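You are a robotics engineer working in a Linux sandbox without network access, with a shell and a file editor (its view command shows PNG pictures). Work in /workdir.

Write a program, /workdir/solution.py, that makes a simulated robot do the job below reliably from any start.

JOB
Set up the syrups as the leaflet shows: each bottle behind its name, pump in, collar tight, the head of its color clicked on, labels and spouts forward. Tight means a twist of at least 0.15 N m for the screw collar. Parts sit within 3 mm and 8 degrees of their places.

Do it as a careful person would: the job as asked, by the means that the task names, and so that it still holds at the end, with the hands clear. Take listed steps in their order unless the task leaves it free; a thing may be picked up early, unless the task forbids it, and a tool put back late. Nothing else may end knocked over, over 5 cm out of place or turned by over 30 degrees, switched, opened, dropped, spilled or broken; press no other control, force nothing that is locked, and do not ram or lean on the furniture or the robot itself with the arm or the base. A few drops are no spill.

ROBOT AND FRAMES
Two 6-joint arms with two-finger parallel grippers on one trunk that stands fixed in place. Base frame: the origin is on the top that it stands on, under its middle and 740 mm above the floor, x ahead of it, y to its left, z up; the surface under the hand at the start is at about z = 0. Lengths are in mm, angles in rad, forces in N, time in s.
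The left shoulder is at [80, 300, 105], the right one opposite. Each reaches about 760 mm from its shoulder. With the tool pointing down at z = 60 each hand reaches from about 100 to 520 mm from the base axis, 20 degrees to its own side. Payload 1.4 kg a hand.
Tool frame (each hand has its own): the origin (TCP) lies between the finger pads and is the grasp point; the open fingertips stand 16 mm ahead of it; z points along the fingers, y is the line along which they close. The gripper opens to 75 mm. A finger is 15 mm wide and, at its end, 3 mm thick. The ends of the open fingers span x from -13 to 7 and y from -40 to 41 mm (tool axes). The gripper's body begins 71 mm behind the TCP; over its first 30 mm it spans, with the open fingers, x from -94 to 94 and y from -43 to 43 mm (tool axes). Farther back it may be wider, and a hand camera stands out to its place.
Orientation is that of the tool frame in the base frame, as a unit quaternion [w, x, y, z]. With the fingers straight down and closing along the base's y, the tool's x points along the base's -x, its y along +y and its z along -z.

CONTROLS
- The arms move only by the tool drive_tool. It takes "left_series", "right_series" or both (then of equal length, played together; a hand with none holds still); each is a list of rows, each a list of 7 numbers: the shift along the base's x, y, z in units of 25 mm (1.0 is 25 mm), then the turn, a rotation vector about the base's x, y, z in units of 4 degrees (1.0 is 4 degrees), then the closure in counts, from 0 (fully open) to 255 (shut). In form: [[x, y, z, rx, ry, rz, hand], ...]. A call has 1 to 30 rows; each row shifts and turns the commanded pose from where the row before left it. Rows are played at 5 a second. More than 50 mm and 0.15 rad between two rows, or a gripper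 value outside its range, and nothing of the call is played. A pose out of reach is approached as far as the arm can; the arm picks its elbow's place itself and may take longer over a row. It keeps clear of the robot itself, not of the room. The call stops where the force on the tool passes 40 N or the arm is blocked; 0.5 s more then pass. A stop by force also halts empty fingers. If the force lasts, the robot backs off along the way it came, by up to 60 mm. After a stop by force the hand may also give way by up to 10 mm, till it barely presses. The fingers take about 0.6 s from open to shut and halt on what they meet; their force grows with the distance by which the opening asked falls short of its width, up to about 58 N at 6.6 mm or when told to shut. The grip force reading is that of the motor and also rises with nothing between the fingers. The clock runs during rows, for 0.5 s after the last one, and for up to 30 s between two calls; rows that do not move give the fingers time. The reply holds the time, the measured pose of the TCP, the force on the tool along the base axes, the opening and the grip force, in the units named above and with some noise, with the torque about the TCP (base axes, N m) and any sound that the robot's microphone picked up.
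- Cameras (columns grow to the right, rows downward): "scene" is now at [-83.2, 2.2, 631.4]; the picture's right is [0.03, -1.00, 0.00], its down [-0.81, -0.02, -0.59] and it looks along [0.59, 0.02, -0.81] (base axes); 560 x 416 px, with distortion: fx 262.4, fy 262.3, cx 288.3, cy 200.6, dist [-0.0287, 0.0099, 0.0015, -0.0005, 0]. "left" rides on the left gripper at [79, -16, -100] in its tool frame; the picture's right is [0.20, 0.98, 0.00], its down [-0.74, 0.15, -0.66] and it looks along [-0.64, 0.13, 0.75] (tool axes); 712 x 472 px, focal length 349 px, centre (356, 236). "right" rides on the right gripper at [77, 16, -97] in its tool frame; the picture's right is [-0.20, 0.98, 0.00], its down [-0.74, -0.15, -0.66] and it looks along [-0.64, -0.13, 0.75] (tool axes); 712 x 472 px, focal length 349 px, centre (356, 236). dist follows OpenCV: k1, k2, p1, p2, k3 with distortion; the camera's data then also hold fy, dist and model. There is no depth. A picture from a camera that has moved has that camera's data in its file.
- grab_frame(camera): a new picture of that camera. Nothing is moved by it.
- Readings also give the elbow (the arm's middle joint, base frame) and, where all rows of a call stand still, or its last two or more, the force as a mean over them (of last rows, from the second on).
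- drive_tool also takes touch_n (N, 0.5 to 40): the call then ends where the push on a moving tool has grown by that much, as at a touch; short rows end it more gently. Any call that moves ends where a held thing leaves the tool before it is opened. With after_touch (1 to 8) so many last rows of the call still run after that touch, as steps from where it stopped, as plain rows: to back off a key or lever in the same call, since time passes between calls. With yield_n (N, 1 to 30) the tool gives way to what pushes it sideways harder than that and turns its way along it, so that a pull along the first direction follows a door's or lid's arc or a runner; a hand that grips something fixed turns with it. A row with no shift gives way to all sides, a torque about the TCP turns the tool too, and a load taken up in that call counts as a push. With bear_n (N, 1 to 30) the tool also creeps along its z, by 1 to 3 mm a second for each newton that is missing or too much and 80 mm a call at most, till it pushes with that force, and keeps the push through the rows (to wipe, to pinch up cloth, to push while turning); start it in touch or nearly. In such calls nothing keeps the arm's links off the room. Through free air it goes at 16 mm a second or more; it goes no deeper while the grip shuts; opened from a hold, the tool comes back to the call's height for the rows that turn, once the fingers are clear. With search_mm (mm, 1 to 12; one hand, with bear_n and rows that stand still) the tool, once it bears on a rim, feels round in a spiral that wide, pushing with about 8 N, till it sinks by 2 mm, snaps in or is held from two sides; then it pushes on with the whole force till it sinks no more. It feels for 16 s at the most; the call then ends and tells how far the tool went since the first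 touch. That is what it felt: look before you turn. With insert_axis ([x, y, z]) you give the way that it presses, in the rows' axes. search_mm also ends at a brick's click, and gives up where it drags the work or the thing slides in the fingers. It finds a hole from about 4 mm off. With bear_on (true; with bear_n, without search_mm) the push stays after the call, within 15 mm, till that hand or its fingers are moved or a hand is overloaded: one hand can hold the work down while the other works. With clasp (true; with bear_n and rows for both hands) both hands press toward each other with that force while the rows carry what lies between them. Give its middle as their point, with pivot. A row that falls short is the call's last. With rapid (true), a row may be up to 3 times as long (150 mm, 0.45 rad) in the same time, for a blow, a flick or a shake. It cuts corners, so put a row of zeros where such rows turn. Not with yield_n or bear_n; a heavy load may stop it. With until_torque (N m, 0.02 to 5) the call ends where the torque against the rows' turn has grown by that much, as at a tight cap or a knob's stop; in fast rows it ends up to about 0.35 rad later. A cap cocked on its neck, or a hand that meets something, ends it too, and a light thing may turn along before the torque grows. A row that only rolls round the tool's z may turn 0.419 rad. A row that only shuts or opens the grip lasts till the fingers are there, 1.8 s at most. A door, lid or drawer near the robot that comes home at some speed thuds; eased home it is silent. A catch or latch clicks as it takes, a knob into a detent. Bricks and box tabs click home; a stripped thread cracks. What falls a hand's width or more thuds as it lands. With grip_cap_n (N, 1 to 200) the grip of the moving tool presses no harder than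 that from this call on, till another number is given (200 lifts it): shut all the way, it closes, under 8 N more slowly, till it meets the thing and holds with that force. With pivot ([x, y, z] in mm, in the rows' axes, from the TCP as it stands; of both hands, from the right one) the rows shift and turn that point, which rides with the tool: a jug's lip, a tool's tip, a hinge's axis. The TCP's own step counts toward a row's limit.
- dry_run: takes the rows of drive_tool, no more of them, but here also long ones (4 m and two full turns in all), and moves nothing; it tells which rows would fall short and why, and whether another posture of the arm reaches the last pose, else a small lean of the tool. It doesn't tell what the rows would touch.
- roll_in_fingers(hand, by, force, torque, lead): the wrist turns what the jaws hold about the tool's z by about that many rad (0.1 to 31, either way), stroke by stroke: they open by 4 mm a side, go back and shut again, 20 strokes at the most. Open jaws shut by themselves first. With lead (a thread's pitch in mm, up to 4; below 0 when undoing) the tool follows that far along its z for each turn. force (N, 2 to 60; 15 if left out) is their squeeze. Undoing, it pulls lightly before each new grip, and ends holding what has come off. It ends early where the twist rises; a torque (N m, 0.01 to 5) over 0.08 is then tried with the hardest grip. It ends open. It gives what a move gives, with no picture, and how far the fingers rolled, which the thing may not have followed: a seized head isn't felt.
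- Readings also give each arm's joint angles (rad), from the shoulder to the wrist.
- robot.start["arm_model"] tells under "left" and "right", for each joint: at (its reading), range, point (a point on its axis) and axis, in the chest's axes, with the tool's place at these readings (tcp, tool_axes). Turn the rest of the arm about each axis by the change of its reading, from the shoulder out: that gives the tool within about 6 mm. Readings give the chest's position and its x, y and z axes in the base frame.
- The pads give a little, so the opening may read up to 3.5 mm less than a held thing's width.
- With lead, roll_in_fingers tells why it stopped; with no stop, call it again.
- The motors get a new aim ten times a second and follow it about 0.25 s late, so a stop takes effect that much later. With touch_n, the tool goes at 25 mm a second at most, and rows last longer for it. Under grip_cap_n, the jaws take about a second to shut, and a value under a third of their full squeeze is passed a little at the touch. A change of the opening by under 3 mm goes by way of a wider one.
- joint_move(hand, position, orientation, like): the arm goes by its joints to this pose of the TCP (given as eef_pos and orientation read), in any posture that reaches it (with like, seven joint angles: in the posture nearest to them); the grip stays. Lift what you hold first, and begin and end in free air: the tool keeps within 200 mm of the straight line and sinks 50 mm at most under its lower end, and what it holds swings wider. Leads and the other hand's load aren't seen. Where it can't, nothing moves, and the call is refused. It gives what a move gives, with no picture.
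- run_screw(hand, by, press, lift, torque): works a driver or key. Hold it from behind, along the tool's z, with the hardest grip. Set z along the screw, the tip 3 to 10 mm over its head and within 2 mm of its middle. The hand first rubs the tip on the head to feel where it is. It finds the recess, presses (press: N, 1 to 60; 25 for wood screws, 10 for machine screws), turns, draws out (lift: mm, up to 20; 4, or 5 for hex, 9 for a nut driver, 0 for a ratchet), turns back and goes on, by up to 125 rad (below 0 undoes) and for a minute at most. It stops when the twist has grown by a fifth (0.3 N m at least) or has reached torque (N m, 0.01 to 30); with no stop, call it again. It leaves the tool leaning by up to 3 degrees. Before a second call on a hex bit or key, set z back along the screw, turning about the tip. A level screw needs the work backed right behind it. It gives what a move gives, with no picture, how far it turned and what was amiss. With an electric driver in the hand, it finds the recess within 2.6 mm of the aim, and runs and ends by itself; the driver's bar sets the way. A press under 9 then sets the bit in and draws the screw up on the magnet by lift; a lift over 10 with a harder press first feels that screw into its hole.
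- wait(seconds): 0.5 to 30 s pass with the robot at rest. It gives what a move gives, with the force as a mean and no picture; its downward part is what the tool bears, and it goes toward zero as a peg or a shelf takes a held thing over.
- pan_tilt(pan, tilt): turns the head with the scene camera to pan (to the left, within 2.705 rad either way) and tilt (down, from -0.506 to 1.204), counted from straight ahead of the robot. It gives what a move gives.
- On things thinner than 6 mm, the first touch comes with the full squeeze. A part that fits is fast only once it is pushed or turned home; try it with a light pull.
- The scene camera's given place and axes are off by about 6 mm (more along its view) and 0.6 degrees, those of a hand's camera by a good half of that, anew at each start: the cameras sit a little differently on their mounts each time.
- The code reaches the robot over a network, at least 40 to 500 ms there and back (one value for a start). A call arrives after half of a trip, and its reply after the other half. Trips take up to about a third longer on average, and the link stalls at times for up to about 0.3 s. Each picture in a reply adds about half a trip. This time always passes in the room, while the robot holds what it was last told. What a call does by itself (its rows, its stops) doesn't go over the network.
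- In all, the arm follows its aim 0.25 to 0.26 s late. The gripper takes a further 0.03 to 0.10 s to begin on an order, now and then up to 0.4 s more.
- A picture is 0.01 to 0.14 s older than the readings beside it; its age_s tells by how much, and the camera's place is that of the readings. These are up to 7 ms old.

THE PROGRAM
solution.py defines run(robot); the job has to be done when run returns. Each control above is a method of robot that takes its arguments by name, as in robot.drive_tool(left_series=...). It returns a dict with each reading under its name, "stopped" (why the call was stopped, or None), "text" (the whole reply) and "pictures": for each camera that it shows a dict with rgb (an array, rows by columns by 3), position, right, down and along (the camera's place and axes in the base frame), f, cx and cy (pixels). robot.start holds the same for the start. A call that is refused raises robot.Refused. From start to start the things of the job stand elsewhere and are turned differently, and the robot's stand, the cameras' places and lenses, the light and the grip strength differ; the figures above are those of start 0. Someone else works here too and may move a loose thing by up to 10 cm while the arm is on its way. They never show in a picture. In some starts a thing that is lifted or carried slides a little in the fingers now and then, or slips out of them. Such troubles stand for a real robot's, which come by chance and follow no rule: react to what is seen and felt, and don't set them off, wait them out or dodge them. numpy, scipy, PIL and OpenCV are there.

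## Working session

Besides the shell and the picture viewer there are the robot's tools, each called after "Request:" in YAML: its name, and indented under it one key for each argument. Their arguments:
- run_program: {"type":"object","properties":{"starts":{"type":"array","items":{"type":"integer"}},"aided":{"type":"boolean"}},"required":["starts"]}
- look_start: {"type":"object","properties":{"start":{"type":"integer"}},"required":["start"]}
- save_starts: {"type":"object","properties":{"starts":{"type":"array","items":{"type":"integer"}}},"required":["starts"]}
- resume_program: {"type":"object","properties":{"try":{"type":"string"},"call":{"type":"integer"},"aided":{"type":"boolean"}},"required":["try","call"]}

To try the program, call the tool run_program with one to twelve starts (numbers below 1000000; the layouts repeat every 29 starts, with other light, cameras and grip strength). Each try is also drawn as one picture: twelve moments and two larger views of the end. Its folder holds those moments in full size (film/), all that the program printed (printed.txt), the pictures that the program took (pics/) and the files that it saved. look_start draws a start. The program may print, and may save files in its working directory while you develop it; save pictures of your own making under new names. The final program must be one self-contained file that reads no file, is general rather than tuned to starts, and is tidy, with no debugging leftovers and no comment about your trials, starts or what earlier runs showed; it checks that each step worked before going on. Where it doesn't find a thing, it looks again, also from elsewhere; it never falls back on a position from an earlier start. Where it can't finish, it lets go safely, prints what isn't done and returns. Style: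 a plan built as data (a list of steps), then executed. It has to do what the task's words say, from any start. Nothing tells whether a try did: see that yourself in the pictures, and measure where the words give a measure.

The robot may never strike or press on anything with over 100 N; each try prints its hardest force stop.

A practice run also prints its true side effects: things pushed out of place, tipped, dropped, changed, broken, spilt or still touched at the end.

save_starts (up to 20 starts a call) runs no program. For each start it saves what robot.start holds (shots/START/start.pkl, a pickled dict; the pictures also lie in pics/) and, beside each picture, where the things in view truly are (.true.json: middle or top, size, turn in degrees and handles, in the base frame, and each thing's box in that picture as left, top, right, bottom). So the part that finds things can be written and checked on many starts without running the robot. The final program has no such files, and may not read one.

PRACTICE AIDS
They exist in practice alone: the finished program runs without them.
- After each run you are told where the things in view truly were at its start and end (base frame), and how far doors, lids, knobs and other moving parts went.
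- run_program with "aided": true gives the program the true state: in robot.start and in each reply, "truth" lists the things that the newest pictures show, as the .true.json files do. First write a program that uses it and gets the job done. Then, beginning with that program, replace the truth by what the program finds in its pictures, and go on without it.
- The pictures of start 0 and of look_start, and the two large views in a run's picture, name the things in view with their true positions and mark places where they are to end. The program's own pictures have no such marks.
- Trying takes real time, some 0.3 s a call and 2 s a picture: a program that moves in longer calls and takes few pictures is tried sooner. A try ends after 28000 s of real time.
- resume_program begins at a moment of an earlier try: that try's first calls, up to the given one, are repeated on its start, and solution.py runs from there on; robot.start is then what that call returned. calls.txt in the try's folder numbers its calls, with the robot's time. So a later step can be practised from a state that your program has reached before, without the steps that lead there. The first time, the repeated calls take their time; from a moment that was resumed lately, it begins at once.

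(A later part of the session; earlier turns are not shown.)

Request:
run_program:
  starts: [49,62,70,85,31,35,37,40,45,46,34,53]
  aided: true

```text
start 49: the program ran to its end; ended at 1897 s after 1175 calls; force stops 0; side effects: none; picture: runs/023_start49/film.png
truly, at the start (base frame, mm): lemon syrup bottle middle [457.0, 429.0, 78.0], turned -124.0 degrees; syrup pump middle [401.0, -289.0, 94.0], turned -68.0 degrees; raspberry syrup bottle middle [318.0, 322.0, 78.0], turned -88.0 degrees; syrup pump middle [421.0, -336.0, 94.0], turned -68.0 degrees; mint syrup bottle middle [394.0, 137.0, 78.0], turned 9.0 degrees; syrup pump middle [440.0, -382.0, 94.0], turned -68.0 degrees; lavender syrup bottle middle [243.0, 198.0, 78.0], turned -70.0 degrees; syrup pump middle [459.0, -428.0, 94.0], turned -68.0 degrees; screw collar middle [290.0, -245.0, 10.0], turned -115.0 degrees; pump head middle [169.0, -80.0, 12.0], turned -106.0 degrees; screw collar middle [171.0, -316.0, 10.0], turned -88.0 degrees; pump head middle [103.0, 52.0, 12.0], turned -83.0 degrees; screw collar middle [309.0, -377.0, 10.0], turned -67.0 degrees; pump head middle [139.0, -148.0, 12.0], turned -21.0 degrees; screw collar middle [228.0, -453.0, 10.0], turned -97.0 degrees; pump head middle [175.0, -13.0, 12.0], turned -97.0 degrees
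truly, at the end (base frame, mm): lemon syrup bottle middle [284.0, 79.0, 94.0], turned -90.0 degrees; syrup pump middle [283.0, -161.0, 130.0], turned -44.0 degrees; raspberry syrup bottle middle [285.0, 0.0, 94.0], turned -91.0 degrees; syrup pump middle [285.0, -81.0, 130.0], turned -25.0 degrees; mint syrup bottle middle [285.0, -81.0, 94.0], turned -92.0 degrees; syrup pump middle [285.0, 0.0, 130.0], turned -16.0 degrees; lavender syrup bottle middle [284.0, -161.0, 94.0], turned -89.0 degrees; syrup pump middle [284.0, 79.0, 130.0], turned -9.0 degrees; screw collar middle [285.0, 0.0, 168.0], turned -140.0 degrees; pump head middle [270.0, 79.0, 215.0], turned -90.0 degrees; screw collar middle [284.0, 79.0, 168.0], turned -36.0 degrees; pump head middle [271.0, 0.0, 215.0], turned -90.0 degrees; screw collar middle [284.0, -161.0, 168.0], turned -30.0 degrees; pump head middle [271.0, -81.0, 215.0], turned -90.0 degrees; screw collar middle [285.0, -81.0, 168.0], turned -8.0 degrees; pump head middle [270.0, -162.0, 215.0], turned -89.0 degrees
All four syrups are set up.

start 62: the program ran to its end; ended at 1950 s after 1179 calls; force stops 0; side effects: syr rack tipped; picture: runs/023_start62/film.png
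truly, at the start (base frame, mm): lemon syrup bottle middle [347.0, 466.0, 78.0], turned 166.0 degrees; syrup pump middle [471.0, -207.0, 94.0], turned -109.0 degrees; raspberry syrup bottle middle [447.0, 383.0, 78.0], turned -69.0 degrees; syrup pump middle [455.0, -254.0, 94.0], turned -109.0 degrees; mint syrup bottle middle [396.0, 239.0, 78.0], turned -84.0 degrees; syrup pump middle [438.0, -301.0, 94.0], turned -109.0 degrees; lavender syrup bottle middle [229.0, 313.0, 78.0], turned -60.0 degrees; syrup pump middle [422.0, -349.0, 94.0], turned -109.0 degrees; screw collar middle [371.0, -50.0, 10.0], turned -106.0 degrees; pump head middle [130.0, 15.0, 12.0], turned -100.0 degrees; screw collar middle [270.0, -231.0, 10.0], turned -108.0 degrees; pump head middle [160.0, 186.0, 12.0], turned -125.0 degrees; screw collar middle [233.0, -300.0, 10.0], turned -73.0 degrees; pump head middle [132.0, -90.0, 12.0], turned -89.0 degrees; screw collar middle [330.0, -282.0, 10.0], turned 2.0 degrees; pump head middle [158.0, 80.0, 12.0], turned -85.0 degrees
truly, at the end (base frame, mm): lemon syrup bottle middle [132.0, 198.0, 34.0], turned -67.0 degrees; syrup pump middle [471.0, -207.0, 94.0], turned -109.0 degrees; raspberry syrup bottle middle [134.0, 118.0, 26.0], turned -72.0 degrees; syrup pump middle [455.0, -254.0, 94.0], turned -109.0 degrees; mint syrup bottle middle [201.0, 13.0, 26.0], turned -172.0 degrees; syrup pump middle [100.0, 183.0, 26.0], turned -69.0 degrees; lavender syrup bottle middle [285.0, 346.0, 78.0], turned -94.0 degrees; syrup pump middle [96.0, 106.0, 23.0], turned -70.0 degrees; screw collar middle [65.0, 169.0, 19.0], turned -81.0 degrees; pump head middle [105.0, 26.0, 12.0], turned -109.0 degrees; screw collar middle [270.0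, -231.0, 10.0], turned -108.0 degrees; pump head middle [180.0, 195.0, 9.0], turned 150.0 degrees; screw collar middle [233.0, -300.0, 10.0], turned -73.0 degrees; pump head middle [111.0, -94.0, 12.0], turned -89.0 degrees; screw collar middle [58.0, 92.0, 25.0], turned 109.0 degrees; pump head middle [139.0, 78.0, 12.0], turned -91.0 degrees
Could not stand the lavender bottle behind its name: the grip was lost.
Could not stand the mint bottle behind its name: the mint bottle did not go into its place.
Could not stand the mint bottle behind its name: the left arm was stopped: something holds the hand back.
Could not stand the mint bottle behind its name: the left arm was stopped: something holds the hand back.
Could not stand the mint bottle behind its name: the left arm was stopped: something holds the hand back.
Could not stand the mint bottle behind its name: a pose is out of the left arm's reach.
The lemon head has been moved.
Could not stand the raspberry bottle behind its name: things have been moved.

start 70: the program ran to its end; ended at 1956 s after 1160 calls; force stops 0; side effects: none; picture: runs/023_start70/film.png
truly, at the start (base frame, mm): lemon syrup bottle middle [465.0, 425.0, 78.0], turned 47.0 degrees; syrup pump middle [421.0, -243.0, 94.0], turned -103.0 degrees; raspberry syrup bottle middle [304.0, 327.0, 78.0], turned -117.0 degrees; syrup pump middle [410.0, -290.0, 95.0], turned -112.0 degrees; mint syrup bottle middle [382.0, 138.0, 78.0], turned -85.0 degrees; syrup pump middle [398.0, -340.0, 94.0], turned -103.0 degrees; lavender syrup bottle middle [362.0, 244.0, 78.0], turned -107.0 degrees; syrup pump middle [386.0, -389.0, 94.0], turned -103.0 degrees; screw collar middle [217.0, -243.0, 10.0], turned 4.0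 degrees; pump head middle [125.0, -26.0, 12.0], turned -73.0 degrees; screw collar middle [274.0, -210.0, 10.0], turned -73.0 degrees; pump head middle [147.0, 128.0, 12.0], turned -95.0 degrees; screw collar middle [212.0, -322.0, 10.0], turned -104.0 degrees; pump head middle [172.0, -144.0, 12.0], turned -68.0 degrees; screw collar middle [284.0, -414.0, 10.0], turned -80.0 degrees; pump head middle [116.0, 56.0, 12.0], turned -120.0 degrees
truly, at the end (base frame, mm): lemon syrup bottle middle [284.0, 129.0, 94.0], turned -92.0 degrees; syrup pump middle [284.0, 130.0, 130.0], turned -61.0 degrees; raspberry syrup bottle middle [284.0, 49.0, 94.0], turned -89.0 degrees; syrup pump middle [284.0, 49.0, 130.0], turned -46.0 degrees; mint syrup bottle middle [285.0, -31.0, 94.0], turned -91.0 degrees; syrup pump middle [284.0, -31.0, 130.0], turned -56.0 degrees; lavender syrup bottle middle [285.0, -111.0, 94.0], turned -92.0 degrees; syrup pump middle [285.0, -110.0, 130.0], turned -53.0 degrees; screw collar middle [284.0, 49.0, 168.0], turned -20.0 degrees; pump head middle [270.0, 130.0, 215.0], turned -89.0 degrees; screw collar middle [285.0, -31.0, 168.0], turned -98.0 degrees; pump head middle [270.0, 49.0, 214.0], turned -89.0 degrees; screw collar middle [284.0, 129.0, 168.0], turned -77.0 degrees; pump head middle [270.0, -31.0, 215.0], turned -91.0 degrees; screw collar middle [285.0, -111.0, 168.0], turned -16.0 degrees; pump head middle [271.0, -110.0, 215.0], turned -89.0 degrees
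All four syrups are set up.

start 85: the program ran to its end; ended at 2940 s after 1434 calls; force stops 0; side effects: none; picture: runs/023_start85/film.png
truly, at the start (base frame, mm): lemon syrup bottle middle [381.0, 354.0, 78.0], turned -49.0 degrees; syrup pump middle [522.0, -320.0, 94.0], turned -88.0 degrees; raspberry syrup bottle middle [563.0, 289.0, 78.0], turned -115.0 degrees; syrup pump middle [524.0, -370.0, 94.0], turned -88.0 degrees; mint syrup bottle middle [488.0, 139.0, 78.0], turned -87.0 degrees; syrup pump middle [526.0, -420.0, 94.0], turned -88.0 degrees; lavender syrup bottle middle [343.0, 193.0, 78.0], turned -89.0 degrees; syrup pump middle [528.0, -470.0, 94.0], turned -88.0 degrees; screw collar middle [477.0, -145.0, 10.0], turned -60.0 degrees; pump head middle [254.0, -82.0, 12.0], turned -45.0 degrees; screw collar middle [347.0, -253.0, 10.0], turned -67.0 degrees; pump head middle [268.0, 63.0, 12.0], turned 87.0 degrees; screw collar middle [266.0, -330.0, 10.0], turned -59.0 degrees; pump head middle [258.0, -228.0, 12.0], turned -34.0 degrees; screw collar middle [424.0, -335.0, 10.0], turned -83.0 degrees; pump head middle [232.0, -6.0, 12.0], turned 42.0 degrees
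truly, at the end (base frame, mm): lemon syrup bottle middle [385.0, 79.0, 94.0], turned -87.0 degrees; syrup pump middle [384.0, -161.0, 130.0], turned -62.0 degrees; raspberry syrup bottle middle [384.0, -1.0, 94.0], turned -90.0 degrees; syrup pump middle [384.0, -80.0, 130.0], turned -54.0 degrees; mint syrup bottle middle [384.0, -79.0, 94.0], turned -89.0 degrees; syrup pump middle [384.0, -1.0, 130.0], turned -40.0 degrees; lavender syrup bottle middle [385.0, -161.0, 94.0], turned -88.0 degrees; syrup pump middle [385.0, 78.0, 130.0], turned -37.0 degrees; screw collar middle [385.0, 79.0, 168.0], turned -92.0 degrees; pump head middle [371.0, 78.0, 215.0], turned -90.0 degrees; screw collar middle [384.0, -79.0, 168.0], turned -79.0 degrees; pump head middle [370.0, -1.0, 215.0], turned -90.0 degrees; screw collar middle [384.0, -1.0, 168.0], turned 15.0 degrees; pump head middle [370.0, -80.0, 215.0], turned -90.0 degrees; screw collar middle [385.0, -161.0, 168.0], turned -68.0 degrees; pump head middle [370.0, -161.0, 215.0], turned -90.0 degrees
The raspberry head has been moved.
Could not click the raspberry head on: things have been moved.
Could not see that the lemon spout and label face forward: the head does not come to sit right.
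All four syrups are set up.

start 31: the program ran to its end; ended at 1769 s after 1068 calls; force stops 0; side effects: none; picture: runs/023_start31/film.png
truly, at the start (base frame, mm): lemon syrup bottle middle [566.0, 464.0, 78.0], turned 54.0 degrees; syrup pump middle [436.0, -222.0, 94.0], turned -88.0 degrees; raspberry syrup bottle middle [444.0, 409.0, 78.0], turned -31.0 degrees; syrup pump middle [438.0, -272.0, 94.0], turned -88.0 degrees; mint syrup bottle middle [447.0, 320.0, 78.0], turned -55.0 degrees; syrup pump middle [440.0, -322.0, 94.0], turned -88.0 degrees; lavender syrup bottle middle [298.0, 325.0, 78.0], turned -63.0 degrees; syrup pump middle [442.0, -372.0, 94.0], turned -88.0 degrees; screw collar middle [309.0, -140.0, 10.0], turned -87.0 degrees; pump head middle [176.0, 26.0, 12.0], turned -71.0 degrees; screw collar middle [209.0, -248.0, 10.0], turned -62.0 degrees; pump head middle [197.0, 290.0, 12.0], turned 149.0 degrees; screw collar middle [201.0, -164.0, 10.0], turned -68.0 degrees; pump head middle [191.0, -65.0, 12.0], turned -82.0 degrees; screw collar middle [321.0, -247.0, 10.0], turned 86.0 degrees; pump head middle [185.0, 145.0, 12.0], turned -130.0 degrees
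truly, at the end (base frame, mm): lemon syrup bottle middle [334.0, 179.0, 94.0], turned -90.0 degrees; syrup pump middle [335.0, 20.0, 130.0], turned -69.0 degrees; raspberry syrup bottle middle [335.0, 99.0, 94.0], turned -87.0 degrees; syrup pump middle [334.0, -61.0, 130.0], turned -35.0 degrees; mint syrup bottle middle [335.0, 20.0, 94.0], turned -89.0 degrees; syrup pump middle [335.0, 99.0, 130.0], turned -37.0 degrees; lavender syrup bottle middle [334.0, -61.0, 94.0], turned -90.0 degrees; syrup pump middle [334.0, 179.0, 130.0], turned -47.0 degrees; screw collar middle [309.0, -140.0, 10.0], turned -87.0 degrees; pump head middle [176.0, 26.0, 12.0], turned -71.0 degrees; screw collar middle [334.0, 179.0, 168.0], turned -27.0 degrees; pump head middle [321.0, 99.0, 215.0], turned -90.0 degrees; screw collar middle [335.0, 99.0, 168.0], turned -58.0 degrees; pump head middle [191.0, -65.0, 12.0], turned -82.0 degrees; screw collar middle [334.0, -61.0, 168.0], turned 102.0 degrees; pump head middle [321.0, -61.0, 215.0], turned -89.0 degrees
Could not slip a collar over the mint pump: the collar is not where it should be.
Could not slip a collar over the mint pump: the collar is not where it should be.
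Could not slip a collar over the mint pump: the collar is not where it should be.
Could not slip a collar over the mint pump: the collar is not where it should be.
Could not slip a collar over the mint pump: the collar is not where it should be.
Could not screw the mint collar tight: the mint bottle has no collar.
Could not screw the lemon collar tight: the collar is not where it should be.
Could not screw the mint collar tight: the mint bottle has no collar.

start 35: the program ran to its end; ended at 2597 s after 1251 calls; force stops 0; side effects: none; picture: runs/023_start35/film.png
truly, at the start (base frame, mm): lemon syrup bottle middle [330.0, 355.0, 78.0], turned 136.0 degrees; syrup pump middle [501.0, -303.0, 94.0], turned -113.0 degrees; raspberry syrup bottle middle [304.0, 266.0, 78.0], turned 21.0 degrees; syrup pump middle [481.0, -349.0, 94.0], turned -113.0 degrees; mint syrup bottle middle [397.0, 175.0, 78.0], turned -105.0 degrees; syrup pump middle [462.0, -395.0, 94.0], turned -113.0 degrees; lavender syrup bottle middle [318.0, 186.0, 78.0], turned -93.0 degrees; syrup pump middle [443.0, -441.0, 94.0], turned -113.0 degrees; screw collar middle [185.0, -204.0, 10.0], turned -100.0 degrees; pump head middle [154.0, -62.0, 12.0], turned -118.0 degrees; screw collar middle [286.0, -272.0, 10.0], turned -70.0 degrees; pump head middle [112.0, 30.0, 12.0], turned -83.0 degrees; screw collar middle [206.0, -431.0, 10.0], turned -80.0 degrees; pump head middle [96.0, -135.0, 12.0], turned 172.0 degrees; screw collar middle [336.0, -345.0, 10.0], turned -91.0 degrees; pump head middle [177.0, 47.0, 12.0], turned -180.0 degrees
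truly, at the end (base frame, mm): lemon syrup bottle middle [284.0, 79.0, 94.0], turned -89.0 degrees; syrup pump middle [284.0, 80.0, 130.0], turned -42.0 degrees; raspberry syrup bottle middle [285.0, 0.0, 94.0], turned -90.0 degrees; syrup pump middle [284.0, 0.0, 130.0], turned -62.0 degrees; mint syrup bottle middle [285.0, -79.0, 94.0], turned -88.0 degrees; syrup pump middle [285.0, -80.0, 130.0], turned -50.0 degrees; lavender syrup bottle middle [284.0, -161.0, 94.0], turned -92.0 degrees; syrup pump middle [284.0, -162.0, 130.0], turned -66.0 degrees; screw collar middle [284.0, 79.0, 168.0], turned -74.0 degrees; pump head middle [270.0, 79.0, 215.0], turned -90.0 degrees; screw collar middle [285.0, -79.0, 168.0], turned -18.0 degrees; pump head middle [271.0, 0.0, 215.0], turned -90.0 degrees; screw collar middle [285.0, 0.0, 168.0], turned 49.0 degrees; pump head middle [271.0, -80.0, 215.0], turned -91.0 degrees; screw collar middle [284.0, -161.0, 168.0], turned -59.0 degrees; pump head middle [270.0, -162.0, 215.0], turned -90.0 degrees
The lavender head has been moved.
Could not stand the lavender bottle behind its name: things have been moved.
The lavender head has been moved.
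Could not turn the mint label forward: things have been moved.
The lavender head has been moved.
Could not turn the lemon label forward: things have been moved.
The mint head has been moved.
Could not turn the mint label forward: things have been moved.

start 37: the program ran to its end; ended at 1962 s after 1195 calls; force stops 0; side effects: none; picture: runs/023_start37/film.png
truly, at the start (base frame, mm): lemon syrup bottle middle [401.0, 366.0, 78.0], turned -43.0 degrees; syrup pump middle [498.0, -302.0, 94.0], turned -97.0 degrees; raspberry syrup bottle middle [556.0, 266.0, 78.0], turned -103.0 degrees; syrup pump middle [491.0, -351.0, 94.0], turned -97.0 degrees; mint syrup bottle middle [497.0, 144.0, 78.0], turned -99.0 degrees; syrup pump middle [485.0, -401.0, 94.0], turned -97.0 degrees; lavender syrup bottle middle [347.0, 235.0, 78.0], turned -118.0 degrees; syrup pump middle [479.0, -451.0, 94.0], turned -97.0 degrees; screw collar middle [472.0, -200.0, 10.0], turned -101.0 degrees; pump head middle [241.0, -59.0, 12.0], turned 157.0 degrees; screw collar middle [350.0, -274.0, 10.0], turned -173.0 degrees; pump head middle [224.0, 97.0, 12.0], turned -127.0 degrees; screw collar middle [282.0, -338.0, 10.0], turned -117.0 degrees; pump head middle [234.0, -216.0, 12.0], turned -146.0 degrees; screw collar middle [274.0, -415.0, 10.0], turned -67.0 degrees; pump head middle [230.0, 16.0, 12.0], turned -96.0 degrees
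truly, at the end (base frame, mm): lemon syrup bottle middle [384.0, 80.0, 94.0], turned -90.0 degrees; syrup pump middle [385.0, -1.0, 130.0], turned -72.0 degrees; raspberry syrup bottle middle [385.0, -1.0, 94.0], turned -89.0 degrees; syrup pump middle [385.0, -161.0, 130.0], turned -74.0 degrees; mint syrup bottle middle [385.0, -81.0, 94.0], turned -90.0 degrees; syrup pump middle [385.0, -81.0, 130.0], turned -48.0 degrees; lavender syrup bottle middle [384.0, -161.0, 94.0], turned -90.0 degrees; syrup pump middle [384.0, 79.0, 130.0], turned -51.0 degrees; screw collar middle [384.0, 80.0, 168.0], turned 177.0 degrees; pump head middle [370.0, 79.0, 215.0], turned -90.0 degrees; screw collar middle [384.0, -161.0, 168.0], turned -179.0 degrees; pump head middle [371.0, -1.0, 215.0], turned -90.0 degrees; screw collar middle [385.0, -1.0, 168.0], turned -62.0 degrees; pump head middle [371.0, -81.0, 215.0], turned -89.0 degrees; screw collar middle [385.0, -81.0, 168.0], turned -8.0 degrees; pump head middle [371.0, -161.0, 215.0], turned -91.0 degrees
All four syrups are set up.

start 40: the program ran to its end; ended at 2424 s after 1373 calls; force stops 0; side effects: none; picture: runs/023_start40/film.png
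truly, at the start (base frame, mm): lemon syrup bottle middle [308.0, 346.0, 78.0], turned 165.0 degrees; syrup pump middle [403.0, -379.0, 94.0], turned -81.0 degrees; raspberry syrup bottle middle [291.0, 220.0, 78.0], turned -126.0 degrees; syrup pump middle [411.0, -428.0, 94.0], turned -81.0 degrees; mint syrup bottle middle [386.0, 20.0, 78.0], turned -104.0 degrees; syrup pump middle [419.0, -477.0, 94.0], turned -81.0 degrees; lavender syrup bottle middle [267.0, 127.0, 78.0], turned -109.0 degrees; syrup pump middle [426.0, -527.0, 94.0], turned -81.0 degrees; screw collar middle [309.0, -363.0, 10.0], turned -76.0 degrees; pump head middle [167.0, -166.0, 12.0], turned -78.0 degrees; pump head middle [117.0, -25.0, 12.0], turned -94.0 degrees; screw collar middle [305.0, -482.0, 10.0], turned -83.0 degrees; pump head middle [172.0, -279.0, 12.0], turned -16.0 degrees; pump head middle [140.0, -114.0, 12.0], turned -93.0 degrees; pump rack middle [275.0, -140.0, 22.0], turned -90.0 degrees; drying stand middle [415.0, -453.0, 68.0], turned -81.0 degrees
truly, at the end (base frame, mm): lemon syrup bottle middle [284.0, -19.0, 94.0], turned -89.0 degrees; syrup pump middle [284.0, -262.0, 130.0], turned -62.0 degrees; raspberry syrup bottle middle [284.0, -101.0, 94.0], turned -89.0 degrees; syrup pump middle [283.0, -182.0, 130.0], turned -32.0 degrees; mint syrup bottle middle [284.0, -181.0, 94.0], turned -92.0 degrees; syrup pump middle [283.0, -101.0, 130.0], turned -7.0 degrees; lavender syrup bottle middle [285.0, -261.0, 94.0], turned -92.0 degrees; syrup pump middle [284.0, -20.0, 130.0], turned 0.0 degrees; screw collar middle [284.0, -101.0, 168.0], turned -59.0 degrees; pump head middle [270.0, -20.0, 214.0], turned -90.0 degrees; screw collar middle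 [284.0, -19.0, 168.0], turned 113.0 degrees; pump head middle [269.0, -101.0, 215.0], turned -90.0 degrees; screw collar middle [285.0, -261.0, 168.0], turned -49.0 degrees; pump head middle [269.0, -181.0, 216.0], turned -91.0 degrees; screw collar middle [284.0, -181.0, 168.0], turned -56.0 degrees; pump head middle [270.0, -262.0, 215.0], turned -89.0 degrees
Could not screw the lemon collar tight: the lemon bottle is not where it should be.
Could not screw the lemon collar tight: the collar is not where it should be.
Could not screw the lemon collar tight: the collar is not where it should be.
Could not screw the lemon collar tight: the collar is not where it should be.
All four syrups are set up.

start 45: the program ran to its end; ended at 1980 s after 1231 calls; force stops 0; side effects: none; picture: runs/023_start45/film.png
truly, at the start (base frame, mm): lemon syrup bottle middle [444.0, 372.0, 78.0], turned 140.0 degrees; syrup pump middle [478.0, -430.0, 94.0], turned -60.0 degrees; raspberry syrup bottle middle [431.0, 210.0, 78.0], turned -77.0 degrees; syrup pump middle [502.0, -473.0, 94.0], turned -60.0 degrees; mint syrup bottle middle [495.0, 128.0, 78.0], turned -86.0 degrees; syrup pump middle [527.0, -516.0, 94.0], turned -60.0 degrees; lavender syrup bottle middle [361.0, 115.0, 78.0], turned -102.0 degrees; syrup pump middle [552.0, -560.0, 94.0], turned -60.0 degrees; screw collar middle [483.0, -231.0, 10.0], turned -123.0 degrees; pump head middle [257.0, -177.0, 12.0], turned -114.0 degrees; screw collar middle [477.0, -334.0, 10.0], turned -105.0 degrees; pump head middle [163.0, -123.0, 12.0], turned -50.0 degrees; screw collar middle [259.0, -356.0, 10.0], turned -119.0 degrees; pump head middle [257.0, -283.0, 12.0], turned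 -86.0 degrees; screw collar middle [260.0, -525.0, 10.0], turned -81.0 degrees; pump head middle [274.0, -42.0, 12.0], turned -118.0 degrees
truly, at the end (base frame, mm): lemon syrup bottle middle [384.0, -21.0, 94.0], turned -92.0 degrees; syrup pump middle [385.0, -261.0, 130.0], turned -33.0 degrees; raspberry syrup bottle middle [385.0, -101.0, 94.0], turned -88.0 degrees; syrup pump middle [384.0, -180.0, 130.0], turned -19.0 degrees; mint syrup bottle middle [385.0, -181.0, 94.0], turned -88.0 degrees; syrup pump middle [385.0, -102.0, 130.0], turned -28.0 degrees; lavender syrup bottle middle [384.0, -260.0, 94.0], turned -91.0 degrees; syrup pump middle [384.0, -21.0, 130.0], turned -21.0 degrees; screw collar middle [384.0, -21.0, 168.0], turned -19.0 degrees; pump head middle [370.0, -21.0, 215.0], turned -90.0 degrees; screw collar middle [385.0, -101.0, 168.0], turned 0.0 degrees; pump head middle [371.0, -102.0, 215.0], turned -90.0 degrees; screw collar middle [385.0, -181.0, 168.0], turned -70.0 degrees; pump head middle [371.0, -180.0, 215.0], turned -90.0 degrees; screw collar middle [384.0, -260.0, 168.0], turned -35.0 degrees; pump head middle [371.0, -261.0, 215.0], turned -89.0 degrees
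The lavender head has been moved.
Could not click the lavender head on: things have been moved.
All four syrups are set up.

start 46: the program ran to its end; ended at 1917 s after 1141 calls; force stops 0; side effects: none; picture: runs/023_start46/film.png
truly, at the start (base frame, mm): lemon syrup bottle middle [403.0, 305.0, 78.0], turned 107.0 degrees; syrup pump middle [474.0, -370.0, 94.0], turned -87.0 degrees; raspberry syrup bottle middle [390.0, 215.0, 78.0], turned -65.0 degrees; syrup pump middle [477.0, -420.0, 94.0], turned -87.0 degrees; mint syrup bottle middle [438.0, 102.0, 78.0], turned -81.0 degrees; syrup pump middle [479.0, -470.0, 94.0], turned -87.0 degrees; lavender syrup bottle middle [354.0, 127.0, 78.0], turned -102.0 degrees; syrup pump middle [482.0, -520.0, 94.0], turned -87.0 degrees; screw collar middle [438.0, -182.0, 10.0], turned -92.0 degrees; pump head middle [175.0, -130.0, 12.0], turned -96.0 degrees; screw collar middle [213.0, -279.0, 10.0], turned -113.0 degrees; pump head middle [171.0, 26.0, 12.0], turned -147.0 degrees; screw collar middle [189.0, -421.0, 10.0], turned -83.0 degrees; pump head middle [177.0, -219.0, 12.0], turned -68.0 degrees; screw collar middle [260.0, -411.0, 10.0], turned -56.0 degrees; pump head middle [175.0, -44.0, 12.0], turned -74.0 degrees
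truly, at the end (base frame, mm): lemon syrup bottle middle [334.0, 31.0, 94.0], turned -91.0 degrees; syrup pump middle [335.0, -210.0, 130.0], turned -63.0 degrees; raspberry syrup bottle middle [333.0, -49.0, 94.0], turned -89.0 degrees; syrup pump middle [335.0, -130.0, 130.0], turned -37.0 degrees; mint syrup bottle middle [335.0, -130.0, 94.0], turned -90.0 degrees; syrup pump middle [241.0, -66.0, 10.0], turned 173.0 degrees; lavender syrup bottle middle [335.0, -211.0, 94.0], turned -89.0 degrees; syrup pump middle [334.0, 30.0, 130.0], turned -7.0 degrees; screw collar middle [334.0, 31.0, 168.0], turned -134.0 degrees; pump head middle [320.0, 30.0, 214.0], turned -90.0 degrees; screw collar middle [213.0, -279.0, 10.0], turned -113.0 degrees; pump head middle [171.0, 26.0, 12.0], turned -147.0 degrees; screw collar middle [335.0, -130.0, 168.0], turned -7.0 degrees; pump head middle [321.0, -130.0, 215.0], turned -90.0 degrees; screw collar middle [335.0, -211.0, 168.0], turned 0.0 degrees; pump head middle [321.0, -210.0, 215.0], turned -90.0 degrees
Could not put a pump into the raspberry bottle: the raspberry bottle is not where it should be.
Could not recover: the pump is nowhere to be seen.
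Could not put a pump into the raspberry bottle: no pump was found for the raspberry bottle.
Could not put a pump into the raspberry bottle: no pump was found for the raspberry bottle.
Could not put a pump into the raspberry bottle: no pump was found for the raspberry bottle.
Could not put a pump into the raspberry bottle: no pump was found for the raspberry bottle.
Could not slip a collar over the raspberry pump: the raspberry bottle has no pump.
Could not slip a collar over the raspberry pump: the raspberry bottle has no pump.

start 34: the program ran to its end; ended at 1857 s after 1119 calls; force stops 0; side effects: none; picture: runs/023_start34/film.png
truly, at the start (base frame, mm): lemon syrup bottle middle [337.0, 389.0, 78.0], turned -31.0 degrees; syrup pump middle [466.0, -316.0, 94.0], turned -79.0 degrees; raspberry syrup bottle middle [375.0, 291.0, 78.0], turned -84.0 degrees; syrup pump middle [475.0, -366.0, 94.0], turned -70.0 degrees; mint syrup bottle middle [435.0, 211.0, 78.0], turned -79.0 degrees; syrup pump middle [484.0, -414.0, 94.0], turned -79.0 degrees; lavender syrup bottle middle [361.0, 202.0, 78.0], turned -89.0 degrees; syrup pump middle [494.0, -463.0, 94.0], turned -79.0 degrees; screw collar middle [427.0, -150.0, 10.0], turned -115.0 degrees; pump head middle [218.0, -73.0, 12.0], turned -113.0 degrees; screw collar middle [269.0, -248.0, 10.0], turned -115.0 degrees; pump head middle [214.0, 121.0, 12.0], turned -105.0 degrees; screw collar middle [322.0, -353.0, 10.0], turned -59.0 degrees; pump head middle [210.0, -148.0, 12.0], turned -87.0 degrees; screw collar middle [230.0, -423.0, 10.0], turned -79.0 degrees; pump head middle [208.0, 46.0, 12.0], turned -109.0 degrees
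truly, at the end (base frame, mm): lemon syrup bottle middle [334.0, 80.0, 94.0], turned -89.0 degrees; syrup pump middle [335.0, -160.0, 130.0], turned -51.0 degrees; raspberry syrup bottle middle [335.0, -1.0, 94.0], turned -90.0 degrees; syrup pump middle [334.0, -82.0, 130.0], turned -19.0 degrees; mint syrup bottle middle [335.0, -81.0, 94.0], turned -88.0 degrees; syrup pump middle [335.0, -1.0, 130.0], turned -29.0 degrees; lavender syrup bottle middle [335.0, -160.0, 94.0], turned -91.0 degrees; syrup pump middle [334.0, 79.0, 130.0], turned -32.0 degrees; screw collar middle [334.0, 80.0, 168.0], turned -140.0 degrees; pump head middle [320.0, 79.0, 214.0], turned -89.0 degrees; screw collar middle [335.0, -1.0, 168.0], turned -121.0 degrees; pump head middle [321.0, -1.0, 215.0], turned -90.0 degrees; screw collar middle [335.0, -160.0, 168.0], turned -30.0 degrees; pump head middle [320.0, -82.0, 215.0], turned -90.0 degrees; screw collar middle [335.0, -81.0, 168.0], turned 15.0 degrees; pump head middle [321.0, -160.0, 215.0], turned -90.0 degrees
Could not screw the lemon collar tight: the lemon bottle is not where it should be.
All four syrups are set up.

start 53: the program ran to its end; ended at 2486 s after 1215 calls; force stops 0; side effects: none; picture: runs/023_start53/film.png
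truly, at the start (base frame, mm): lemon syrup bottle middle [368.0, 367.0, 78.0], turned -166.0 degrees; syrup pump middle [470.0, -297.0, 94.0], turned -80.0 degrees; raspberry syrup bottle middle [457.0, 309.0, 78.0], turned -109.0 degrees; syrup pump middle [479.0, -346.0, 94.0], turned -80.0 degrees; mint syrup bottle middle [448.0, 119.0, 78.0], turned -81.0 degrees; syrup pump middle [488.0, -396.0, 94.0], turned -80.0 degrees; lavender syrup bottle middle [349.0, 213.0, 78.0], turned -78.0 degrees; syrup pump middle [497.0, -445.0, 94.0], turned -80.0 degrees; screw collar middle [245.0, -250.0, 10.0], turned -83.0 degrees; pump head middle [170.0, -106.0, 12.0], turned -62.0 degrees; screw collar middle [344.0, -297.0, 10.0], turned -66.0 degrees; pump head middle [191.0, 68.0, 12.0], turned -67.0 degrees; screw collar middle [241.0, -316.0, 10.0], turned -61.0 degrees; pump head middle [226.0, -179.0, 12.0], turned 22.0 degrees; screw collar middle [361.0, -391.0, 10.0], turned -101.0 degrees; pump head middle [199.0, -37.0, 12.0], turned -167.0 degrees
truly, at the end (base frame, mm): lemon syrup bottle middle [333.0, 80.0, 94.0], turned -91.0 degrees; syrup pump middle [335.0, -160.0, 130.0], turned -54.0 degrees; raspberry syrup bottle middle [335.0, -1.0, 94.0], turned -91.0 degrees; syrup pump middle [335.0, -81.0, 130.0], turned -35.0 degrees; mint syrup bottle middle [335.0, -80.0, 94.0], turned -90.0 degrees; syrup pump middle [334.0, -2.0, 130.0], turned -35.0 degrees; lavender syrup bottle middle [335.0, -161.0, 94.0], turned -90.0 degrees; syrup pump middle [334.0, 80.0, 130.0], turned -28.0 degrees; screw collar middle [335.0, -1.0, 168.0], turned -94.0 degrees; pump head middle [320.0, 80.0, 215.0], turned -90.0 degrees; screw collar middle [335.0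, -80.0, 168.0], turned -55.0 degrees; pump head middle [320.0, -2.0, 215.0], turned -90.0 degrees; screw collar middle [333.0, 80.0, 168.0], turned 21.0 degrees; pump head middle [321.0, -81.0, 215.0], turned -91.0 degrees; screw collar middle [335.0, -161.0, 168.0], turned -63.0 degrees; pump head middle [321.0, -160.0, 215.0], turned -90.0 degrees
The mint head has been moved.
Could not bring the mint label back to the front: things have been moved.
The mint head has been moved.
Could not click the lavender head on: things have been moved.
The lavender head has been moved.
Could not click the mint head on: things have been moved.
The lavender head has been moved.
Could not click the raspberry head on: things have been moved.
```

```bash
cd /workdir; ls; wc -l src/*; cat dev/o.sh; ls runs | tail -15
```

```text
dev
pics
runs
shots
solution.py
src
start0
tmp
   208 src/10_base.py
   271 src/20_view.py
   124 src/30_shapes.py
   229 src/40_calib.py
   228 src/45_space.py
   174 src/50_arm.py
   216 src/55_things.py
   342 src/60_world.py
   447 src/70_handling.py
   307 src/80_job.py
  2546 total
#!/bin/bash
# o.sh RUN FROM TO
awk -v a=$2 -v b=$3 '{n=($1==">>"||$1=="#")?$2:$1; if(n~/^[0-9]+$/)c=n; if(c>=a&&c<=b)print}' /workdir/runs/$1/out.txt | sed 's/  */ /g; s/\[ /[/g; s/ \]/]/g; s/\[-\?0\. -\?0\. -\?0\.\] //; s/\.\([] ]\)/\1/g; s/ tilt 0.0\/0.0//' | cut -c1-190
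022_start50
022_start51
022_start56
023_start31
023_start34
023_start35
023_start37
023_start40
023_start45
023_start46
023_start49
023_start53
023_start62
023_start70
023_start85
```

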